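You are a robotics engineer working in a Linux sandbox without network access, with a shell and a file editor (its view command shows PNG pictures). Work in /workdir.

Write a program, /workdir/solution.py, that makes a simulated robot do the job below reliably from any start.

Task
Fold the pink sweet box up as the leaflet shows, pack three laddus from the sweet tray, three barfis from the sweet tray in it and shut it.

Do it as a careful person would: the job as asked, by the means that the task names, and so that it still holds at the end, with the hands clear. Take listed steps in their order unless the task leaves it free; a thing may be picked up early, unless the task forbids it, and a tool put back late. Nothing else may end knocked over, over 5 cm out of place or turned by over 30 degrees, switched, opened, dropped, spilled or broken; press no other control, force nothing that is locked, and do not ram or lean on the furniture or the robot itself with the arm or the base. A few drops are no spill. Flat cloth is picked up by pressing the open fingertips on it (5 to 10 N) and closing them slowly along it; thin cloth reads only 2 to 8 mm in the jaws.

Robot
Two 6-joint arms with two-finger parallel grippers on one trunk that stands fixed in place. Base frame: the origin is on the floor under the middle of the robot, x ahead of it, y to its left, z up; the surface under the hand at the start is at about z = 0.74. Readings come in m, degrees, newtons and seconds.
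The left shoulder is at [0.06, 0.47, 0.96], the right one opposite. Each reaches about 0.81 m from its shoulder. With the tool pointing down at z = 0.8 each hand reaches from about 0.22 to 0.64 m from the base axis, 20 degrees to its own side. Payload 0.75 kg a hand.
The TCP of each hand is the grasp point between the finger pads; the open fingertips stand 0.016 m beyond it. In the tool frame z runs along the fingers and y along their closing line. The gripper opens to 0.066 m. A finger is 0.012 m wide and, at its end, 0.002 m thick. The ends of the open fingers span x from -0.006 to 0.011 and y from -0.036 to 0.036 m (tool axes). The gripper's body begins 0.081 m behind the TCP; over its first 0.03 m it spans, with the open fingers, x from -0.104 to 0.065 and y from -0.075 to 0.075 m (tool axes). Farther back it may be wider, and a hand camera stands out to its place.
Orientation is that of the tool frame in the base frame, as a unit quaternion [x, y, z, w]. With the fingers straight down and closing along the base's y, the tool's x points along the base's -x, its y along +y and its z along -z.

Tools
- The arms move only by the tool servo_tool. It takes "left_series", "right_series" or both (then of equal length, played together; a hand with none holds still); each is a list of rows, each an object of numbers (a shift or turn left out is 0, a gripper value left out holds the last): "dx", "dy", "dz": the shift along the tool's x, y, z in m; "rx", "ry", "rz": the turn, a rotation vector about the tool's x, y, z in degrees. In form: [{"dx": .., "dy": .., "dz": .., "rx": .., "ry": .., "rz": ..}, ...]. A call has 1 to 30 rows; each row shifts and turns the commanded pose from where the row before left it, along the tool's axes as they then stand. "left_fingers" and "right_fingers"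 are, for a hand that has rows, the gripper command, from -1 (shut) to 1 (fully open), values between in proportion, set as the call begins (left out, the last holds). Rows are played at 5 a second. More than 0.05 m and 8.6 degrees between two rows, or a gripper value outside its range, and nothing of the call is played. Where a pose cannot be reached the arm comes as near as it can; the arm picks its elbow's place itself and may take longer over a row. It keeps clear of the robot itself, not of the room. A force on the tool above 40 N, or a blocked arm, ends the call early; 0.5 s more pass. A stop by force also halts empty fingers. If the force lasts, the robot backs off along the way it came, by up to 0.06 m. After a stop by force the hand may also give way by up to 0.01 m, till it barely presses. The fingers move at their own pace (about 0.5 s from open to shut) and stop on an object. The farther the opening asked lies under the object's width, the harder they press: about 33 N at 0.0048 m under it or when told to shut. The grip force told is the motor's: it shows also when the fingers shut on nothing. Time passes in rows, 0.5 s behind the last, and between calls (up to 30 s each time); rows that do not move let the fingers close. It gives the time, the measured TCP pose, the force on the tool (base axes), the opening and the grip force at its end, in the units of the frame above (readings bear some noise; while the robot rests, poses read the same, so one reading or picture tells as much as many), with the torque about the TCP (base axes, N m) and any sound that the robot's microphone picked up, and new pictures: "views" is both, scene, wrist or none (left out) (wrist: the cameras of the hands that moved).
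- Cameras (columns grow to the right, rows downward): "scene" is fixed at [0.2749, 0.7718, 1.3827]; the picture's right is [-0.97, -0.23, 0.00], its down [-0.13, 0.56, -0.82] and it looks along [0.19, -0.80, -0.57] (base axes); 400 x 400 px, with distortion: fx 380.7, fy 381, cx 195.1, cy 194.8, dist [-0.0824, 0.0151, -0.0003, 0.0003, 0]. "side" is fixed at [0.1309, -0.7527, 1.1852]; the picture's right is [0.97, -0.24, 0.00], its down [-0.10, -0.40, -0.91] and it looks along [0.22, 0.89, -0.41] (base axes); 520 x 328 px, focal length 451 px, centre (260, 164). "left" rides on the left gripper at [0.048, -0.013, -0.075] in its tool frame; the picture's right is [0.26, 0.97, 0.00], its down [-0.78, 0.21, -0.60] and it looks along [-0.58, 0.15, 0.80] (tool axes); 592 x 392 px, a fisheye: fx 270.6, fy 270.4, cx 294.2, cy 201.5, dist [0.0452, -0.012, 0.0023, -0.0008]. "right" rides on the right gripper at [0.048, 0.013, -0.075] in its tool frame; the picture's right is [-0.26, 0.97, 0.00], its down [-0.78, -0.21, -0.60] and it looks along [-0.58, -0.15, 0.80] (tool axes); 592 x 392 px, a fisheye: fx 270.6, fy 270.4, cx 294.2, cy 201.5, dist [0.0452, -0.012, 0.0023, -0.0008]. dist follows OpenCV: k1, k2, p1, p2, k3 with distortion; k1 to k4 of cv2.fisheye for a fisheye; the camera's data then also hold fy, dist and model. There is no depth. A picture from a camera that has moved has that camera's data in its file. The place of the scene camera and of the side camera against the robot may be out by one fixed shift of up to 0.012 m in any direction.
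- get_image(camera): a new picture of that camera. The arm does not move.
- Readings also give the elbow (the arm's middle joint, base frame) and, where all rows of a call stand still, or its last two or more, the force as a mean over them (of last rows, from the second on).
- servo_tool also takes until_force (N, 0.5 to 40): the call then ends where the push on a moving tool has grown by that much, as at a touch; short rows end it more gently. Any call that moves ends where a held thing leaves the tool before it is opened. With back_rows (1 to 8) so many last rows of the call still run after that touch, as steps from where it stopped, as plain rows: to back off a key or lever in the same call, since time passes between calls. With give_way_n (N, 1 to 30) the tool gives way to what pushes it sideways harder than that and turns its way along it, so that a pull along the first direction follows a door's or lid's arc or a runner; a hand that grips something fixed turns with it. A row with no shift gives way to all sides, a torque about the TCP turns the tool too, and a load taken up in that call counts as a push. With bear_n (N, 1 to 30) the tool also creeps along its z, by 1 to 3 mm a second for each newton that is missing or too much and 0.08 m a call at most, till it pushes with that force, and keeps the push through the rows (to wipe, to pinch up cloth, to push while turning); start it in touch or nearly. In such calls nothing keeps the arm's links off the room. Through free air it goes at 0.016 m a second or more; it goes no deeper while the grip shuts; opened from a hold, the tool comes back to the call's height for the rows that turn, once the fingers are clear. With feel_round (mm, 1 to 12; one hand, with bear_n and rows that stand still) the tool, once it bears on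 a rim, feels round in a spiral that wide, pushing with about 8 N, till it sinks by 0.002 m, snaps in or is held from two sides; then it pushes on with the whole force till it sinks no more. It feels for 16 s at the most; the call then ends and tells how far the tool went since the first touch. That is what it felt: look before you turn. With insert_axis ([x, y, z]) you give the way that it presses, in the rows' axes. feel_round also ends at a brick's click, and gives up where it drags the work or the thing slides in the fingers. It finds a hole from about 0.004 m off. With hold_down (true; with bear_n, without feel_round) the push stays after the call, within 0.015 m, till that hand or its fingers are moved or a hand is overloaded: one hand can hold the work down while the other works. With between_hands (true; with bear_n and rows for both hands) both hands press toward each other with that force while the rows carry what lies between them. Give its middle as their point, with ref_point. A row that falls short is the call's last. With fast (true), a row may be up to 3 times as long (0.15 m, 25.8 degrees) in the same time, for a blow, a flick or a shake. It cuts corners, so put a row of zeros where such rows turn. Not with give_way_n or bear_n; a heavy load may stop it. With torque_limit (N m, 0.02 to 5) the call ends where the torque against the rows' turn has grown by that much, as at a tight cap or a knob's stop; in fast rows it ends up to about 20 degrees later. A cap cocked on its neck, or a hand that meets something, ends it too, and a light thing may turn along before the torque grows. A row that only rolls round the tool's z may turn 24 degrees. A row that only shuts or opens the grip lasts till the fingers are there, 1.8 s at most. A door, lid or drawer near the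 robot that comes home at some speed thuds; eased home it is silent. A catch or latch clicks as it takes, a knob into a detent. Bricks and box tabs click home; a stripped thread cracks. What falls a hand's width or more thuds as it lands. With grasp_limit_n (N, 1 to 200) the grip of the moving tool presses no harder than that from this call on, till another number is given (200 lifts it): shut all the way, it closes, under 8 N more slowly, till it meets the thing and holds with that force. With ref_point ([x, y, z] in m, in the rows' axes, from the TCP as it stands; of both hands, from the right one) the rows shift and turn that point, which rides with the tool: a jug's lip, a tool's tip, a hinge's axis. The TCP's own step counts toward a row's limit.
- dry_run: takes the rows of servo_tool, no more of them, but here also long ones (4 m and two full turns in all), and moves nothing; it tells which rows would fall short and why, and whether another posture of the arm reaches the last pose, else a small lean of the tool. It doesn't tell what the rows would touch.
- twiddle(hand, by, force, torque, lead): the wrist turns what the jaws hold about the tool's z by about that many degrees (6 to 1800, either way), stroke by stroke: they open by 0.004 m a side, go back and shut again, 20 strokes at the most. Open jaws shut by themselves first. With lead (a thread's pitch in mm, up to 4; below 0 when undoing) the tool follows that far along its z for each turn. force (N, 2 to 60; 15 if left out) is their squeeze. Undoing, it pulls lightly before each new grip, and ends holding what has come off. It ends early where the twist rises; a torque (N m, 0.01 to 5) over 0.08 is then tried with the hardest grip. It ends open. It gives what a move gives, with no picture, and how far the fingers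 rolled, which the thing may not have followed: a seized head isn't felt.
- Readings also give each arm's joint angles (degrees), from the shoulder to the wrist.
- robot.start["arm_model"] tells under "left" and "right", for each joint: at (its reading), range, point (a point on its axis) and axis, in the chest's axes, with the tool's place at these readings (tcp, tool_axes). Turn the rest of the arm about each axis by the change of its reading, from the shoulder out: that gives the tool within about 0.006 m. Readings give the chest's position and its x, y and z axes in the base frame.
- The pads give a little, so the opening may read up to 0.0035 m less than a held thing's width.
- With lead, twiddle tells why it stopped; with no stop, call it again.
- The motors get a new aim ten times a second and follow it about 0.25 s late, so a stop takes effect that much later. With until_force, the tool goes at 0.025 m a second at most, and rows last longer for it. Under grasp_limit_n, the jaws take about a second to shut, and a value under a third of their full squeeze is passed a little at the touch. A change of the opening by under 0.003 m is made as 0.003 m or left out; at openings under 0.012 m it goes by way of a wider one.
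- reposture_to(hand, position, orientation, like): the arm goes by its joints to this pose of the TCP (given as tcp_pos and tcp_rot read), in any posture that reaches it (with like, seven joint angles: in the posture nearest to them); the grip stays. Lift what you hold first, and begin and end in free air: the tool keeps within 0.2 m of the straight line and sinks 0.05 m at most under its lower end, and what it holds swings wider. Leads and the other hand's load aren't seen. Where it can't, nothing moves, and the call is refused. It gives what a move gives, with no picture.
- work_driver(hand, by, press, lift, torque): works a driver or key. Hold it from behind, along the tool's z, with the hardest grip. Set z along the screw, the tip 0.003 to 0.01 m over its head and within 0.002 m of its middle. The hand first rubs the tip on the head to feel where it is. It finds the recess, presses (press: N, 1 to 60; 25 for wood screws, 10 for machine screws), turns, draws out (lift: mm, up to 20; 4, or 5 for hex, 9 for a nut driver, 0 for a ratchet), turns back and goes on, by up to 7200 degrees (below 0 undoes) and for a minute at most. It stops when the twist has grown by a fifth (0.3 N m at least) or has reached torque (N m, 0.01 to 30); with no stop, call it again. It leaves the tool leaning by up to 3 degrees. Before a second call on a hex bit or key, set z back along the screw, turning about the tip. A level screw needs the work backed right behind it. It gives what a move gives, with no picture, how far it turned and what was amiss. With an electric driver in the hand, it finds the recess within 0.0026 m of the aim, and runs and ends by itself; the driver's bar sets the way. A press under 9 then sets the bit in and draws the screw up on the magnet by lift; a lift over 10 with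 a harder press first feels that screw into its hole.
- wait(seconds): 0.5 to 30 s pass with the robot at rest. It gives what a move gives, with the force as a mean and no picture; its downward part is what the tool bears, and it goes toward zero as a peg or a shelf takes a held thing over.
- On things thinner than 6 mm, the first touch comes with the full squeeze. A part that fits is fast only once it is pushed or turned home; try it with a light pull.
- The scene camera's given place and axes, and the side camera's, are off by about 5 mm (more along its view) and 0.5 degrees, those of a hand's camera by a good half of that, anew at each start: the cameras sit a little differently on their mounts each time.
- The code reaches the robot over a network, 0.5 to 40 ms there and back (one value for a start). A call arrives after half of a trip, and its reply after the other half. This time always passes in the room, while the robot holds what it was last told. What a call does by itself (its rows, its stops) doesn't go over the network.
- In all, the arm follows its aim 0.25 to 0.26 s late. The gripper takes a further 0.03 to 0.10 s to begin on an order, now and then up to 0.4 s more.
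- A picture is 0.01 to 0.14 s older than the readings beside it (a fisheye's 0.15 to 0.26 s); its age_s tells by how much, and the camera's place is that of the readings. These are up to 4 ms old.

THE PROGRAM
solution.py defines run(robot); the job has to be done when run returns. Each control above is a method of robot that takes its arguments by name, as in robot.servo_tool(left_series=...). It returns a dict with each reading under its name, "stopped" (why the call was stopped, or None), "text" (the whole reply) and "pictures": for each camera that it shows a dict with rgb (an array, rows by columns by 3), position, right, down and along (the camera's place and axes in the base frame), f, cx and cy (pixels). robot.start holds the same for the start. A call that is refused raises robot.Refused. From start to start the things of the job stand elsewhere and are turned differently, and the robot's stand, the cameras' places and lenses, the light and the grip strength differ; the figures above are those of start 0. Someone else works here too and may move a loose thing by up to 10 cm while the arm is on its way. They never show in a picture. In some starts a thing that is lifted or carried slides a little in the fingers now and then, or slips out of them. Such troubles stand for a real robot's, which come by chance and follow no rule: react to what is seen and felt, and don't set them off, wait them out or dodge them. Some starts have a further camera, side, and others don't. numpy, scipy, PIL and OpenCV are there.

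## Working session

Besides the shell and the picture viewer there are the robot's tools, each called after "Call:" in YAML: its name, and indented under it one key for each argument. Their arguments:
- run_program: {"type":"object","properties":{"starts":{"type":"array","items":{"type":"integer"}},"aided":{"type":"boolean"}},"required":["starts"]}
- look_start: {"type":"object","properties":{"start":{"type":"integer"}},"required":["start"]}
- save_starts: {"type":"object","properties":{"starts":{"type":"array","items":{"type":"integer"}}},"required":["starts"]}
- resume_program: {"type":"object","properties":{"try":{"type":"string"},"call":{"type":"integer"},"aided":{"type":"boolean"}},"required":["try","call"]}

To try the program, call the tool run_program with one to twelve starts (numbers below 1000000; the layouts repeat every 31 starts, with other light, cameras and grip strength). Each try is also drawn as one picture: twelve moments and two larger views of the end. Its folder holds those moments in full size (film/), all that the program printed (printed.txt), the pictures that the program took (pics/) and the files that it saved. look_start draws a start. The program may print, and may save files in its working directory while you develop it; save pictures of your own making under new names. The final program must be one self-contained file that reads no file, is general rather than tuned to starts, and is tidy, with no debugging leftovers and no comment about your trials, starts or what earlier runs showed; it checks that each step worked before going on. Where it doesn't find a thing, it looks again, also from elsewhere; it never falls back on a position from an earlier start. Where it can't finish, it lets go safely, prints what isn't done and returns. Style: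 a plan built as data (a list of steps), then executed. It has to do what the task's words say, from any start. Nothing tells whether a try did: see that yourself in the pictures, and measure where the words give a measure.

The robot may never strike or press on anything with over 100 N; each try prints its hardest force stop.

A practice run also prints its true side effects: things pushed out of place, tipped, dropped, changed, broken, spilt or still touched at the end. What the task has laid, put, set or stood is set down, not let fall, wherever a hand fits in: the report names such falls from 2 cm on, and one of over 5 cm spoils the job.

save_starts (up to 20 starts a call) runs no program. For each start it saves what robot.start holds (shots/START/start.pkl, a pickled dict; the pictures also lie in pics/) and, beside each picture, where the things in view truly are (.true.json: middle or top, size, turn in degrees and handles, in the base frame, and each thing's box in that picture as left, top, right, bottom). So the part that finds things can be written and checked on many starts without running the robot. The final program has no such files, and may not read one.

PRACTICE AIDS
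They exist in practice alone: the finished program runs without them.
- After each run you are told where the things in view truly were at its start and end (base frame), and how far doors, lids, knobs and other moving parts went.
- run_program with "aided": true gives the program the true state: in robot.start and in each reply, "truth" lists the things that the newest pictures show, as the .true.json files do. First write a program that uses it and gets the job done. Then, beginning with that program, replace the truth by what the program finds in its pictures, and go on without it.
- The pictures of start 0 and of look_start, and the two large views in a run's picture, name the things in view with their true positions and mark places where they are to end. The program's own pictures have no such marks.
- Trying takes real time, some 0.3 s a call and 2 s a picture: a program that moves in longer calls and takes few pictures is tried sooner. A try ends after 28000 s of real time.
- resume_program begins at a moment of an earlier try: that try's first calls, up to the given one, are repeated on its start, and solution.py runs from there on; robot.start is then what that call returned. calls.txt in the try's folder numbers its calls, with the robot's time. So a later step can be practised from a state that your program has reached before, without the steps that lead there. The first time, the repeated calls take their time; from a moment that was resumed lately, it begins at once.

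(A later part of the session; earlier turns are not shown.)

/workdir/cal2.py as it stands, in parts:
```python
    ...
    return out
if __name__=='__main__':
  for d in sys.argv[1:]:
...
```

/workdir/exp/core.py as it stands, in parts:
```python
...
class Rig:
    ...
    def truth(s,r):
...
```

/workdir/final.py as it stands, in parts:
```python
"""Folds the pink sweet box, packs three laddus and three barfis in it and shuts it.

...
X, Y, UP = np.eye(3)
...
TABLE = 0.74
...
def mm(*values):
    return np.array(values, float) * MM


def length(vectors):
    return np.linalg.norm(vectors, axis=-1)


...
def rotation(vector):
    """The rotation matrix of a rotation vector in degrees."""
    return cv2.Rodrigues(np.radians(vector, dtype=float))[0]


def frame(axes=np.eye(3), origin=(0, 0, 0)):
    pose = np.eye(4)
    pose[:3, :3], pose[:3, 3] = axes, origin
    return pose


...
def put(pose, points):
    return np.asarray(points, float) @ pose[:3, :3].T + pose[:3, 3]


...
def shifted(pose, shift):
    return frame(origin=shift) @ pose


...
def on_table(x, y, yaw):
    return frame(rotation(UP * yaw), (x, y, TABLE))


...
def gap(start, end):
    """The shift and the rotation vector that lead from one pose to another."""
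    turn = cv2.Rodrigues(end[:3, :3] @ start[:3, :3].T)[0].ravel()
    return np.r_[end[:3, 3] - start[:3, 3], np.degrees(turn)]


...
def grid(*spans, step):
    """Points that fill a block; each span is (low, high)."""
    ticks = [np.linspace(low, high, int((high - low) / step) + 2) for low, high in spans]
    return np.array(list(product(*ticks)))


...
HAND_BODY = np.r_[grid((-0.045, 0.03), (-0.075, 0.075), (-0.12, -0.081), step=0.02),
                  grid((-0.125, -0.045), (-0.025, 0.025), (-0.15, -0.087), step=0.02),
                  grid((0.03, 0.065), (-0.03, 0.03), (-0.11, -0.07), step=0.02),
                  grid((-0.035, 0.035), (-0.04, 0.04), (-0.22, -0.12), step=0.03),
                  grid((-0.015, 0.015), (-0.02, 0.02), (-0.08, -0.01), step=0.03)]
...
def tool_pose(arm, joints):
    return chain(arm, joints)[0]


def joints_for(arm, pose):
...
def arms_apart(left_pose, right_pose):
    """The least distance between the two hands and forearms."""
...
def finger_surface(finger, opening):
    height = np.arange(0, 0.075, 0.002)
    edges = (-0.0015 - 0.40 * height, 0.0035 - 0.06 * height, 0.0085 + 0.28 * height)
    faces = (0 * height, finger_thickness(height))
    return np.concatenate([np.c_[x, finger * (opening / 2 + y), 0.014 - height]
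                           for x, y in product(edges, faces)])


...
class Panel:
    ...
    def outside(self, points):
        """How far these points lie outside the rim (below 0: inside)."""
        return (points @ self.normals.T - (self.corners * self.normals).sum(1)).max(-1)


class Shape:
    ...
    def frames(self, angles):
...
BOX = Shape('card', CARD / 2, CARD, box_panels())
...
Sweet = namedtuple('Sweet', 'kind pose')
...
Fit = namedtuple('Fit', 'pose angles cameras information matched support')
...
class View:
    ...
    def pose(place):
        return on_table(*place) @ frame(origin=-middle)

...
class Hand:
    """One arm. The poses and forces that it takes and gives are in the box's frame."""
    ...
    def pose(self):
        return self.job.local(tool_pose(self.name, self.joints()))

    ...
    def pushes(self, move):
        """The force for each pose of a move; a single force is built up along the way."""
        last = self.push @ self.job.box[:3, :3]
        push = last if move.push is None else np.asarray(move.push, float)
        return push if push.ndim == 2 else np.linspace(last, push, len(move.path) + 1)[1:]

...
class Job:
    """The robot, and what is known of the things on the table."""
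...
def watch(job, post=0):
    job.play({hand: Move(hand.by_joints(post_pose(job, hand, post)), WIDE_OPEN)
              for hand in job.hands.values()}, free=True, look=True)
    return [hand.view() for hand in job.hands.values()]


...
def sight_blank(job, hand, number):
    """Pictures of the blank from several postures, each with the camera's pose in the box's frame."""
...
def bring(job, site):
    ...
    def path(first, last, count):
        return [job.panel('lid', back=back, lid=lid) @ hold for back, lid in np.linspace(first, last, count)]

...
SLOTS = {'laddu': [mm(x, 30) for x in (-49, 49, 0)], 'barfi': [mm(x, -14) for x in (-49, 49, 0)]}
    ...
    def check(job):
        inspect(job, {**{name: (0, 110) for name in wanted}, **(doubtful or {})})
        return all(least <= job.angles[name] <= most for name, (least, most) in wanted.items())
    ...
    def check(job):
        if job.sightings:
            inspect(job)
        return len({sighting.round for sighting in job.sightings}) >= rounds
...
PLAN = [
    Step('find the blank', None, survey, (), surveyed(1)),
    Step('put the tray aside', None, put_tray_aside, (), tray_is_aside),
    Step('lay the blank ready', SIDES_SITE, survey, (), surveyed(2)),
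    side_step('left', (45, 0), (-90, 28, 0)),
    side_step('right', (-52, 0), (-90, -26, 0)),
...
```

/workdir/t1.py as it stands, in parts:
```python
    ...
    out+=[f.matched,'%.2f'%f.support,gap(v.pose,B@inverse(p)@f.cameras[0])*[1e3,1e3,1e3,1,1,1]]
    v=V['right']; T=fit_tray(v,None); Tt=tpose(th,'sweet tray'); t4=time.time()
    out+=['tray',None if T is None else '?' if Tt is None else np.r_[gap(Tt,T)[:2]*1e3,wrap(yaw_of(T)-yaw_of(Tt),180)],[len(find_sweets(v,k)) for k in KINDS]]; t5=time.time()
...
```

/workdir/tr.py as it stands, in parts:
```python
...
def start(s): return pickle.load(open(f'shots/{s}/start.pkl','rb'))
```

```bash
cd /workdir; wc src/*.py; cat > dry2.py <<'E'
"""offline: runs the plan kinematically on a layout and prints tight margins"""
import sys,tr,traceback
import final as F
from final import *
np.set_printoptions(suppress=True,precision=1,linewidth=200)
def tpose(th,n):
    b=[e for e in th if e['name']==n]
    return on_table(*b[0]['centre'][:2],b[0]['yaw']) if b else None
def tray_of(th):
    T=tpose(th,'sweet tray')
    if T is not None: return T
    l,b=[np.mean([e['centre'] for e in th if e['name']==n],0) for n in('laddu','barfi')]
    return on_table(*(l+b)[:2]/2,np.degrees(np.arctan2(*(b-l)[1::-1])))
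BODY=HAND_BODY[HAND_BODY[:,2]<-.0805]
FILL={n:(lambda G:G[p.outside(G)<1e-9])(grid(*zip(p.corners.min(0)[:2],p.corners.max(0)[:2]),(0,0),step=.005)[::2]) for n,p in BOX.panels.items()}
LOW=np.radians([-175,-104,22,-175,5,-175]); HIGH=np.radians([175,70,178,175,126,175])
LIM=dict(jump=8,q2=2,q3=3,q4=8,q5=10,q6=8,arms=20,plat=12,table=25,box=12,leaf=12,fing=6)
class Rb:
    class Refused(Exception): pass
STAT={}
def play(job,moves,free=False,look=False,holding=False,**k):
    m={}; low=lambda k,v:m.__setitem__(k,min(m.get(k,1e9),v)); fr=BOX.frames(job.angles)
    st=[f.name for f in traceback.extract_stack() if f.filename.endswith('final.py')]; tag='>'.join(st)
    cl=np.concatenate([put(job.box@fr[n],FILL[n]) for n in fr]); bx=cKDTree(cl)
    for h,mv in moves.items():
        if mv.opening is not None: h.w=mv.opening
        h.push=job.box[:3,:3]@h.pushes(mv)[-1]
    for i in range(max(len(v.path) for v in moves.values())):
        for h,mv in moves.items():
            q=joints_for(h.name,job.box@mv.path[min(i,len(mv.path)-1)]); low('jump',30-np.degrees(np.abs(q-h.aim).max())); h.aim=q
            for j in range(1,6): low('q%d'%(j+1),np.degrees(min(q[j]-LOW[j],HIGH[j]-q[j])))
            T=tool_pose(h.name,q); b=put(T,BODY); f=put(T,np.r_[finger_surface(-1,h.w),finger_surface(1,h.w)][::3]); P=np.r_[b,f]
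            low('plat',1e3*np.hypot(np.maximum(P[:,0]-.18,0),np.maximum(P[:,2]-.835,0)).min()); low('table',1e3*(b[:,2].min()-TABLE)); low('box',1e3*bx.query(b)[0].min())
            low('leaf',1e3*((.625-P[:,0])*.94+(P[:,2]-.74)*.34).min())
            if 'swing' in st or 'watch' in st: low('fing',1e3*min(bx.query(f)[0].min(),f[:,2].min()-TABLE))
        low('arms',1e3*arms_apart(*(tool_pose(h.name,h.aim) for h in job.hands.values())))
    job.calls+=1
    bad={k:round(v) for k,v in m.items() if v<LIM[k]}
    if bad: job.bad.append(' '.join(['  ',job.step,''.join(h.name[0] for h in moves),tag.replace('>move','').replace('>through',''),str(bad)]))
F.Job.play=play; F.Job.wait=lambda j,s:None
F.Hand.joints=lambda h:h.aim; F.Hand.check_hold=lambda *a:None; F.Hand.view=lambda h:h.job
_rd=F.Hand.reading; F.Hand.reading=lambda h,n:.035 if n=='opening' else _rd(h,n)
F.inspect=lambda job,r=None:F.watch(job); F.sight_box=lambda *a:None
F.fit_tray=lambda job,g:job.T if g is None else g
F.fit_edges=lambda v,s,p,*a:Fit(p,{},0,0,100,1); F.fit_camera=lambda *a:Fit(0,{},0,0,0,1)
def find_sweets(job,kind):
    S=[Sweet(kind,job.tray@frame(rotation(UP*5*(y//75)),mm(-37.5 if kind=='laddu' else 37.5,y,4))) for y in(-75,0,75)]
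    n=job.n[kind]; S.sort(key=lambda one:length(gap(one.pose,job.box)[:2]))
    return S[n:]+[Sweet(kind,job.box@frame(origin=np.r_[s,0])) for s in SLOTS[kind][:n]]
F.find_sweets=find_sweets; F.fit_sweet=lambda job,k,p:(min(find_sweets(job,k),key=lambda s:length(s.pose[:3,3]-p)),1)
def survey(job):
    F.watch(job)
    for h in job.hands.values():
        c=job.calls; F.sight_blank(job,h,0); job.info.append('%s%d'%(h.name[0],job.calls-c-1))
def dry(s,skip=lambda i,st:False,jit=None):
    rb=Rb(); rb.start=tr.start(s); job=Job(rb); th=tr.truth(s); job.box=tpose(th,'pink sweet box'); job.T=tray_of(th); job.calls=0; job.bad=[]; job.info=[]; job.n=dict(laddu=0,barfi=0)
    for h in job.hands.values(): h.w=.066
    for i,st in enumerate(PLAN):
        job.step='%d'%i
        if skip(i,st): continue
        try:
            if st.site is not None:
                c=job.calls; bring(job,st.site)
                if job.calls>c: job.info.append('bring%d:%d'%(i,job.calls-c))
                if jit is not None: job.box=shifted(st.site@frame(rotation(UP*jit[2])),(jit[0],jit[1],0))
            (survey if st.action is F.survey else st.action)(job,*st.arguments)
            if st.action is pack: job.n[st.arguments[0]]+=1
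            if st.action is not F.survey: st.check(job)
            else: F.watch(job)
        except Trouble as e: job.bad.append('   TROUBLE %s %s'%(st.name,e))
    print(s,job.calls,*job.info); print('\n'.join(job.bad)) if job.bad else 0
    return job
if __name__=='__main__': dry(int(sys.argv[1]))
E
time python dry2.py 0
```

```text
  131   486  3671 src/a_geometry.py
  118   685  5565 src/b_arm.py
  127   705  5970 src/c_shapes.py
  302  1765 14984 src/d_vision.py
  176   822  7894 src/e_motion.py
  162   826  7234 src/f_looking.py
  124   730  5856 src/g_shifting.py
  355  2034 16802 src/h_folding.py
  171   865  7325 src/i_packing.py
  115   543  4753 src/j_plan.py
 1781  9461 80054 total
0 737 l5 r5 bring11:27 bring15:7 bring16:7
   TROUBLE lay the blank ready the box does not get to its place
   TROUBLE fold up the left side the box does not get to its place
   TROUBLE fold up the right side the box does not get to its place
   TROUBLE fold in the right front ear the box does not get to its place
   TROUBLE fold in the right back ear the box does not get to its place
   TROUBLE fold in the left front ear the box does not get to its place
   TROUBLE fold in the left back ear the box does not get to its place
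   TROUBLE square the left side the box does not get to its place
   TROUBLE square the right side the box does not get to its place
   11 r crease_front>hover>swing {'q2': -29, 'q3': -11, 'table': -130, 'box': 1, 'fing': -200}
   11 r crease_front>hover {'q2': -28, 'q3': -11, 'q5': -6, 'plat': 0, 'table': -124, 'box': 0}
   11 r crease_front {'q2': -24, 'q3': -11, 'q5': -11, 'plat': 2, 'table': -26, 'box': 0}
   11 r crease_front>grip>stay {'q2': -13, 'q3': -11, 'q5': 5}
   11 r crease_front>tip_over {'q2': -13, 'q3': -11, 'q5': 5, 'table': 13}
   11 r crease_front>tip_over {'q2': -13, 'q3': -11, 'q5': 5, 'table': 13}
   11 r crease_front>let_go>stay {'q2': -13, 'q3': -11, 'q5': 5}
   11 r crease_front>let_go {'q2': -11, 'q3': -11, 'q5': 1}
   11 lr check>watch {'q2': -5, 'q3': -6, 'q5': 4}
   13 r lock_front>hover>swing {'q6': 1}
   13 r lock_front {'q6': 1}
   13 r lock_front {'q6': 1}
   13 r lock_front>rise>stay {'q6': 1}
   13 r lock_front>rise {'q6': 1}
   16 l bring>shift_box>take_wall {'plat': 10}
   16 l bring>shift_box {'box': 1}
   16 lr bring>watch {'fing': 2}
   22 l shut_lid {'box': 1}
real	0m13.274s
user	0m13.415s
sys	0m0.044s
```

```bash
cd /workdir && ls && wc -l src/*.py && cat build && cat dry2.py
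```

```text
__pycache__
body.py
build
cal1.py
cal2.py
cam.py
core.py
d4.py
d5.py
dry.py
dry2.py
exp
final.py
go
kin.py
last
lg
log.txt
mont.py
old
old2
ops.py
pics
plot.py
raw.pkl
runs
shots
solution.py
src
start0
state.pkl
t1.py
tr.py
v
vis.py
zoom.py
  131 src/a_geometry.py
  118 src/b_arm.py
  127 src/c_shapes.py
  302 src/d_vision.py
  176 src/e_motion.py
  162 src/f_looking.py
  124 src/g_shifting.py
  355 src/h_folding.py
  171 src/i_packing.py
  115 src/j_plan.py
 1781 total
#!/bin/bash
cd /workdir; python - <<'P'
import glob
open('final.py','w').write('\n\n'.join(open(f).read() for f in sorted(glob.glob('src/*.py'))))
P
"""offline: runs the plan kinematically on a layout and prints tight margins"""
import sys,tr,traceback
import final as F
from final import *
np.set_printoptions(suppress=True,precision=1,linewidth=200)
def tpose(th,n):
    b=[e for e in th if e['name']==n]
    return on_table(*b[0]['centre'][:2],b[0]['yaw']) if b else None
def tray_of(th):
    T=tpose(th,'sweet tray')
    if T is not None: return T
    l,b=[np.mean([e['centre'] for e in th if e['name']==n],0) for n in('laddu','barfi')]
    return on_table(*(l+b)[:2]/2,np.degrees(np.arctan2(*(b-l)[1::-1])))
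BODY=HAND_BODY[HAND_BODY[:,2]<-.0805]
FILL={n:(lambda G:G[p.outside(G)<1e-9])(grid(*zip(p.corners.min(0)[:2],p.corners.max(0)[:2]),(0,0),step=.005)[::2]) for n,p in BOX.panels.items()}
LOW=np.radians([-175,-104,22,-175,5,-175]); HIGH=np.radians([175,70,178,175,126,175])
LIM=dict(jump=8,q2=2,q3=3,q4=8,q5=10,q6=8,arms=20,plat=12,table=25,box=12,leaf=12,fing=6)
class Rb:
    class Refused(Exception): pass
STAT={}
def play(job,moves,free=False,look=False,holding=False,**k):
    m={}; low=lambda k,v:m.__setitem__(k,min(m.get(k,1e9),v)); fr=BOX.frames(job.angles)
    st=[f.name for f in traceback.extract_stack() if f.filename.endswith('final.py')]; tag='>'.join(st)
    cl=np.concatenate([put(job.box@fr[n],FILL[n]) for n in fr]); bx=cKDTree(cl)
    for h,mv in moves.items():
        if mv.opening is not None: h.w=mv.opening
        h.push=job.box[:3,:3]@h.pushes(mv)[-1]
    for i in range(max(len(v.path) for v in moves.values())):
        for h,mv in moves.items():
            q=joints_for(h.name,job.box@mv.path[min(i,len(mv.path)-1)]); low('jump',30-np.degrees(np.abs(q-h.aim).max())); h.aim=q
            for j in range(1,6): low('q%d'%(j+1),np.degrees(min(q[j]-LOW[j],HIGH[j]-q[j])))
            T=tool_pose(h.name,q); b=put(T,BODY); f=put(T,np.r_[finger_surface(-1,h.w),finger_surface(1,h.w)][::3]); P=np.r_[b,f]
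            low('plat',1e3*np.hypot(np.maximum(P[:,0]-.18,0),np.maximum(P[:,2]-.835,0)).min()); low('table',1e3*(b[:,2].min()-TABLE)); low('box',1e3*bx.query(b)[0].min())
            low('leaf',1e3*((.625-P[:,0])*.94+(P[:,2]-.74)*.34).min())
            if 'swing' in st or 'watch' in st: low('fing',1e3*min(bx.query(f)[0].min(),f[:,2].min()-TABLE))
        low('arms',1e3*arms_apart(*(tool_pose(h.name,h.aim) for h in job.hands.values())))
    job.calls+=1
    bad={k:round(v) for k,v in m.items() if v<LIM[k]}
    if bad: job.bad.append(' '.join(['  ',job.step,''.join(h.name[0] for h in moves),tag.replace('>move','').replace('>through',''),str(bad)]))
F.Job.play=play; F.Job.wait=lambda j,s:None
F.Hand.joints=lambda h:h.aim; F.Hand.check_hold=lambda *a:None; F.Hand.view=lambda h:h.job
_rd=F.Hand.reading; F.Hand.reading=lambda h,n:.035 if n=='opening' else _rd(h,n)
F.inspect=lambda job,r=None:F.watch(job); F.sight_box=lambda *a:None
F.fit_tray=lambda job,g:job.T if g is None else g
F.fit_edges=lambda v,s,p,*a:Fit(p,{},0,0,100,1); F.fit_camera=lambda *a:Fit(0,{},0,0,0,1)
def find_sweets(job,kind):
    S=[Sweet(kind,job.tray@frame(rotation(UP*5*(y//75)),mm(-37.5 if kind=='laddu' else 37.5,y,4))) for y in(-75,0,75)]
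    n=job.n[kind]; S.sort(key=lambda one:length(gap(one.pose,job.box)[:2]))
    return S[n:]+[Sweet(kind,job.box@frame(origin=np.r_[s,0])) for s in SLOTS[kind][:n]]
F.find_sweets=find_sweets; F.fit_sweet=lambda job,k,p:(min(find_sweets(job,k),key=lambda s:length(s.pose[:3,3]-p)),1)
def survey(job):
    F.watch(job)
    for h in job.hands.values():
        c=job.calls; F.sight_blank(job,h,0); job.info.append('%s%d'%(h.name[0],job.calls-c-1))
def dry(s,skip=lambda i,st:False,jit=None):
    rb=Rb(); rb.start=tr.start(s); job=Job(rb); th=tr.truth(s); job.box=tpose(th,'pink sweet box'); job.T=tray_of(th); job.calls=0; job.bad=[]; job.info=[]; job.n=dict(laddu=0,barfi=0)
    for h in job.hands.values(): h.w=.066
    for i,st in enumerate(PLAN):
        job.step='%d'%i
        if skip(i,st): continue
        try:
            if st.site is not None:
                c=job.calls; bring(job,st.site)
                if job.calls>c: job.info.append('bring%d:%d'%(i,job.calls-c))
                if jit is not None: job.box=shifted(st.site@frame(rotation(UP*jit[2])),(jit[0],jit[1],0))
            (survey if st.action is F.survey else st.action)(job,*st.arguments)
            if st.action is pack: job.n[st.arguments[0]]+=1
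            if st.action is not F.survey: st.check(job)
            else: F.watch(job)
        except Trouble as e: job.bad.append('   TROUBLE %s %s'%(st.name,e))
    print(s,job.calls,*job.info); print('\n'.join(job.bad)) if job.bad else 0
    return job
if __name__=='__main__': dry(int(sys.argv[1]))
```

```bash
cd /workdir && cat src/a_geometry.py src/b_arm.py src/c_shapes.py
```

```text
"""Folds the pink sweet box, packs three laddus and three barfis in it and shuts it.

Lengths are in metres and angles in degrees, but joint angles are in radians and places on the
blank in millimetres. The box's frame lies on the table under the middle of its base, with X to
the right and Y toward the lid. Poses are 4 x 4 matrices.
"""
from collections import namedtuple
from itertools import product

import cv2
import numpy as np
from scipy.optimize import least_squares
from scipy.spatial import cKDTree
from scipy.spatial.transform import Rotation

MM = 0.001
X, Y, UP = np.eye(3)
NO_PUSH = np.zeros(3)
TABLE = 0.74


class Trouble(Exception):
    """A step cannot go on as planned."""


# ------------------------------------------------------------------------------------- geometry

def sin(degrees):
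    return np.sin(np.radians(degrees))


def cos(degrees):
    return np.cos(np.radians(degrees))


def mm(*values):
    return np.array(values, float) * MM


def length(vectors):
    return np.linalg.norm(vectors, axis=-1)


def unit(vectors):
    vectors = np.asarray(vectors, float)
    return vectors / (length(vectors)[..., None] + 1e-12)


def ramp(value, low, high):
    return np.clip((value - low) / (high - low), 0, 1)


def wrap(degrees, period=360):
    return (degrees + period / 2) % period - period / 2


def rotation(vector):
    """The rotation matrix of a rotation vector in degrees."""
    return cv2.Rodrigues(np.radians(vector, dtype=float))[0]


def frame(axes=np.eye(3), origin=(0, 0, 0)):
    pose = np.eye(4)
    pose[:3, :3], pose[:3, 3] = axes, origin
    return pose


def inverse(pose):
    return frame(pose[:3, :3].T, -pose[:3, :3].T @ pose[:3, 3])


def put(pose, points):
    return np.asarray(points, float) @ pose[:3, :3].T + pose[:3, 3]


def at(axes, place, point):
    """The pose with these axes that has its own `point` at `place`."""
    return frame(axes, place - axes @ point)


def shifted(pose, shift):
    return frame(origin=shift) @ pose


def about(centre, axis, degrees):
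    return at(rotation(axis * degrees), centre, centre)


def on_table(x, y, yaw):
    return frame(rotation(UP * yaw), (x, y, TABLE))


def yaw_of(pose):
    return np.degrees(np.arctan2(pose[1, 0], pose[0, 0]))


def gap(start, end):
    """The shift and the rotation vector that lead from one pose to another."""
    turn = cv2.Rodrigues(end[:3, :3] @ start[:3, :3].T)[0].ravel()
    return np.r_[end[:3, 3] - start[:3, 3], np.degrees(turn)]


def is_near(pose, other, distance, degrees):
    step = gap(pose, other)
    return length(step[:3]) <= distance and length(step[3:]) <= degrees


def line(start, end, step, turn_step, point=np.zeros(3)):
    """Poses after `start` up to `end`, on which `point` goes straight."""
    first, last, turn = put(start, point), put(end, point), gap(start, end)[3:]
    count = max(1, int(np.ceil(max(length(last - first) / step, length(turn) / turn_step))))
    return [at(rotation(turn * part) @ start[:3, :3], first + (last - first) * part, point)
            for part in np.arange(1, count + 1) / count]


def tool_axes(z, x):
    z = unit(z)
    x = unit(x - z * (z @ x))
    return np.c_[x, np.cross(z, x), z]


def leaning(spin, lean_x=0, lean_y=0):
    """Axes of a hand whose x runs at `spin` from X and which leans so far toward X and Y."""
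    slope = np.tan(np.radians([lean_x, lean_y]))
    return tool_axes(-np.r_[slope, 1], np.array([cos(spin), sin(spin), 0]))


def grid(*spans, step):
    """Points that fill a block; each span is (low, high)."""
    ticks = [np.linspace(low, high, int((high - low) / step) + 2) for low, high in spans]
    return np.array(list(product(*ticks)))
# -------------------------------------------------------------------------------------- the arms

SHOULDER = {'left': np.array([0.06, 0.47, 0.96]), 'right': np.array([0.06, -0.47, 0.96])}
JOINT_AXES = (UP, Y, Y, UP, Y, UP)
LINKS = np.array([[0, 0, 0], [0.0595, 0, 0.3], [0, 0, 0.2], [0, 0, 0.1], [0, 0, 0.105],
                  [0, 0, 0.095]])
UPPER_ARM, FOREARM, HAND = np.hypot(0.0595, 0.3), 0.3, 0.2
ELBOW_SET = np.arctan2(0.0595, 0.3)
JOINT_LOW = np.radians([-170, -102, 26, -167, 15, -167])
JOINT_HIGH = np.radians([170, 68, 175, 167, 116, 167])
DEAD_BAND = np.radians([0.05, 0.72, 0.40, 0.18, 0.2, 0.18])
STIFFNESS = np.array([68, 350, 380, 60, 90, 10.0])
SAG_PER_TORQUE = np.radians([0, 0.17, 0.08, 0.65, 0.8, 0])
LINK_MASSES = np.array([0, 0.8, 0.35, 0.4, 0.1, 0.7])
WIDE_OPEN = 0.066

# What the hands keep clear of: the robot's platform and the leaflet that leans at the far side.
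PLATFORM_EDGE, PLATFORM_TOP = 0.18, 0.835
LEAFLET_FOOT, LEAFLET_LEAN = 0.625, 20
HAND_BODY = np.r_[grid((-0.045, 0.03), (-0.075, 0.075), (-0.12, -0.081), step=0.02),
                  grid((-0.125, -0.045), (-0.025, 0.025), (-0.15, -0.087), step=0.02),
                  grid((0.03, 0.065), (-0.03, 0.03), (-0.11, -0.07), step=0.02),
                  grid((-0.035, 0.035), (-0.04, 0.04), (-0.22, -0.12), step=0.03),
                  grid((-0.015, 0.015), (-0.02, 0.02), (-0.08, -0.01), step=0.03)]


def chain(arm, joints):
    """The tool's pose, and each joint's axis and place."""
    axes, place, joint_axes, places = np.eye(3), SHOULDER[arm], [], []
    for axis, link, angle in zip(JOINT_AXES, LINKS, np.degrees(joints)):
        joint_axes.append(axes @ axis)
        places.append(place)
        axes = axes @ rotation(axis * angle)
        place = place + axes @ link
    return frame(axes, place), np.array(joint_axes), np.array(places)


def tool_pose(arm, joints):
    return chain(arm, joints)[0]


def joints_for(arm, pose):
    wrist = pose[:3, 3] - HAND * pose[:3, 2] - SHOULDER[arm]
    waist = np.arctan2(wrist[1], wrist[0])
    bend = np.arccos(np.clip((wrist @ wrist - UPPER_ARM ** 2 - FOREARM ** 2)
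                             / (2 * UPPER_ARM * FOREARM), -1, 1))
    shoulder = (np.arctan2(length(wrist[:2]), wrist[2]) - ELBOW_SET
                - np.arctan2(FOREARM * np.sin(bend), UPPER_ARM + FOREARM * np.cos(bend)))
    elbow = bend + ELBOW_SET
    forearm = rotation(UP * np.degrees(waist)) @ rotation(Y * np.degrees(shoulder + elbow))
    rest = forearm.T @ pose[:3, :3]
    return np.array([waist, shoulder, elbow, np.arctan2(rest[1, 2], rest[0, 2]),
                     np.arccos(np.clip(rest[2, 2], -1, 1)), np.arctan2(rest[2, 1], -rest[2, 0])])


def sag(arm, joints):
    """How far the joints give under the arm's own weight."""
    pose, axes, places = chain(arm, joints)
    middles = np.r_[(places[:-1] + places[1:]) / 2, [put(pose, [-0.01, 0, -0.11])]]
    weights = np.outer(LINK_MASSES, -9.81 * UP)
    torques = [np.cross(middles[j:] - places[j], weights[j:]).sum(0) @ axes[j] for j in range(6)]
    return SAG_PER_TORQUE * torques


def joint_path(arm, start, end):
    """Tool poses, a row apart, on the straight way between two postures."""
    count = 1
    while True:
        poses = [tool_pose(arm, joints) for joints in np.linspace(start, end, count + 1)]
        steps = np.array([gap(*pair) for pair in zip(poses, poses[1:])])
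        excess = max(length(steps[:, :3]).max() / 0.035, length(steps[:, 3:]).max() / 7.5,
                     np.degrees(np.abs(end - start).max()) / count / 12)
        if excess <= 1:
            return poses[1:]
        count = int(np.ceil(count * excess))


def room(arm, poses):
    """What a path leaves to spare at joints and obstacles: the least of degrees and millimetres."""
    joints = np.array([joints_for(arm, pose) for pose in poses])
    jump = np.abs(np.diff(joints, axis=0)).max(initial=0)
    x, _, z = np.concatenate([put(pose, HAND_BODY) for pose in poses]).T
    platform = np.maximum(x - PLATFORM_EDGE, z - PLATFORM_TOP).min()
    leaflet = ((LEAFLET_FOOT - x) * cos(LEAFLET_LEAN) + (z - TABLE) * sin(LEAFLET_LEAN)).min()
    spare = min((joints - JOINT_LOW).min(), (JOINT_HIGH - joints).min(), np.pi / 2 - jump)
    return min(np.degrees(spare), min(platform, leaflet) / MM - 12)


def arms_apart(left_pose, right_pose):
    """The least distance between the two hands and forearms."""
    clouds = []
    for arm, pose in (('left', left_pose), ('right', right_pose)):
        places = chain(arm, joints_for(arm, pose))[2]
        forearm = np.linspace(places[2], places[4], 12)[:, None] + 0.035 * np.r_[np.eye(3), -np.eye(3)]
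        clouds.append(np.r_[put(pose, HAND_BODY), forearm.reshape(-1, 3)])
    return cKDTree(clouds[0]).query(clouds[1])[0].min()


def tip(finger=0, opening=0.0):
    """The end of the finger on the tool's -y or +y side, or the middle between both (0)."""
    return np.array([0.0035, finger * opening / 2, 0.014])


def low_corner(axes, finger=0, opening=0.0):
    """The point of a fingertip that meets a level surface first."""
    return tip(finger, opening) + X * np.clip(-30 * axes[2, 0], -1, 1) * 0.004


def finger_thickness(height):
    return 0.003 + 0.39 * height


def finger_surface(finger, opening):
    height = np.arange(0, 0.075, 0.002)
    edges = (-0.0015 - 0.40 * height, 0.0035 - 0.06 * height, 0.0085 + 0.28 * height)
    faces = (0 * height, finger_thickness(height))
    return np.concatenate([np.c_[x, finger * (opening / 2 + y), 0.014 - height]
                           for x, y in product(edges, faces)])
# ------------------------------------------------------------------------------------ the things

class Panel:
    """A convex sheet that turns about a crease of its parent; given as it lies in the blank."""

    def __init__(self, parent, pivot, axis, corners):
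        corners = np.array(corners, np.float32)
        if cv2.contourArea(corners, oriented=True) < 0:
            corners = corners[::-1]
        self.parent, self.pivot, self.axis = parent, mm(*pivot, 0), np.r_[axis, 0.0]
        self.corners = np.c_[corners * MM, np.zeros(len(corners))]
        self.sides = np.roll(self.corners, -1, axis=0) - self.corners
        self.normals = np.cross(unit(self.sides), UP)
        self.rim = self.rim_points(0.02)[0]

    def rim_points(self, step, phase=0.0):
        """Points round the rim and the side that each lies on."""
        counts = np.maximum(length(self.sides) // step, 1).astype(int)
        side = np.repeat(np.arange(len(counts)), counts)
        part = np.concatenate([(np.arange(count) + phase) / count for count in counts])
        return self.corners[side] + part[:, None] * self.sides[side], side

    def outside(self, points):
        """How far these points lie outside the rim (below 0: inside)."""
        return (points @ self.normals.T - (self.corners * self.normals).sum(1)).max(-1)


class Shape:
    """Hinged panels of one colour, the first of which lies level at `height` over the table."""

    def __init__(self, colour, height, thickness, panels):
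        self.colour, self.height, self.thickness, self.panels = colour, height, thickness, panels
        rows = []
        for index, panel in enumerate(panels.values()):
            points, side = panel.rim_points(0.005, 0.5)
            rows.append((np.full(len(side), index), points, panel.normals[side]))
        self.edge_panel, self.edge_points, self.edge_normals = map(np.concatenate, zip(*rows))

    def frames(self, angles):
        frames = {}
        for name, panel in self.panels.items():
            if panel.parent is None:
                frames[name] = frame(origin=UP * self.height)
            else:
                frames[name] = frames[panel.parent] @ about(panel.pivot, panel.axis, angles[name])
        return frames

    def rims(self, angles):
        frames = self.frames(angles)
        return [put(frames[name], panel.rim) for name, panel in self.panels.items()]

    def points(self, pose, angles):
        return put(pose, np.concatenate(self.rims(angles)))

    def crease(self, name, angles):
        """A point on a panel's crease and the axis about which the panel folds."""
        panel = self.panels[name]
        parent = self.frames(angles)[panel.parent]
        return put(parent, panel.pivot), parent[:3, :3] @ panel.axis

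    def depths(self, frames, eye, targets, margin):
        """How far behind each target its line of sight meets each panel (inf: not at all)."""
        depths = []
        for name, panel in self.panels.items():
            into = inverse(frames[name])
            start = put(into, eye)
            rays = put(into, targets) - start
            part = -start[2] / (rays[:, 2] + 1e-12)
            met = (part > 0) & (panel.outside(start + part[:, None] * rays) < margin)
            depths.append(np.where(met, (part - 1) * length(rays), np.inf))
        return np.array(depths)


CARD = 0.0028
SIGN = {'left': -1, 'right': 1}
OTHER = {'left': 'right', 'right': 'left'}


def box_panels():
    def strip(half_width, start, end):
        return [(-half_width, start), (half_width, start), (half_width, end), (-half_width, end)]

    panels = {
        'base': Panel(None, (0, 0), (1, 0), strip(91.5, -69, 69)),
        'front': Panel('base', (0, -69), (-1, 0), strip(91.5, -114, -69)),
        'top': Panel('front', (0, -114), (-1, 0), strip(88, -120.8, -114)),
        'inner': Panel('top', (0, -120.8), (-1, 0), strip(88, -165, -120.8)),
        'back': Panel('base', (0, 69), (1, 0), strip(91.5, 69, 114)),
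        'lid': Panel('back', (0, 114), (1, 0), strip(86.8, 114, 242)),
        'tuck': Panel('lid', (0, 242), (1, 0), [(-82, 242), (82, 242), (72, 281), (-72, 281)]),
    }
    wall = [(91.5, -65.7), (136.5, -65.7), (136.5, 65.7), (91.5, 65.7)]
    front_ear = [(94.5, -65.7), (94.5, -126), (126, -126), (135, -109), (135, -65.7)]
    back_ear = [(94.5, 65.7), (94.5, 117), (126, 117), (135, 99), (135, 65.7)]
    wing = [(86.8, 119), (104, 127), (117, 143), (125, 162), (125, 222), (86.8, 238)]
    for side, sign in SIGN.items():
        mirror = np.array([sign, 1])
        panels[f'{side} side'] = Panel('base', (sign * 91.5, 0), (0, -sign), wall * mirror)
        panels[f'{side} front ear'] = Panel(f'{side} side', (0, -65.7), (-1, 0), front_ear * mirror)
        panels[f'{side} back ear'] = Panel(f'{side} side', (0, 65.7), (1, 0), back_ear * mirror)
        panels[f'{side} wing'] = Panel('lid', (sign * 86.8, 0), (0, -sign), wing * mirror)
    return panels


def rounded_rectangle(half_width, half_length, radius):
    return [((half_width - radius) * np.sign(cos(middle)) + radius * cos(angle),
             (half_length - radius) * np.sign(sin(middle)) + radius * sin(angle))
            for middle in (45, 135, 225, 315) for angle in np.linspace(middle - 45, middle + 45, 4)]


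BOX = Shape('card', CARD / 2, CARD, box_panels())
FLAT = {name: 0.0 for name in BOX.panels}
BLANK_MIDDLE = mm(0, 58, 0)
INSIDE = mm(80, 54)

TRAY = Shape('tray', 0.013, 0.002,
             {'rim': Panel(None, (0, 0), (1, 0), rounded_rectangle(85, 125, 18))})
TRAY_FLOOR = 0.004

# A sweet: its height, how high the fingertips take it, and points whose hull is its outline.
Kind = namedtuple('Kind', 'height grip hull')
KINDS = {
    'laddu': Kind(0.033, 0.0095, unit(grid((-1, 1), (-1, 1), (-1, 1), step=0.45)) * mm(17.5, 17.5, 16.5)
                  + mm(0, 0, 16.5)),
    'barfi': Kind(0.020, 0.0045, grid((-0.018, 0.018), (-0.018, 0.018), (0, 0.02), step=1)),
}
Sweet = namedtuple('Sweet', 'kind pose')
```

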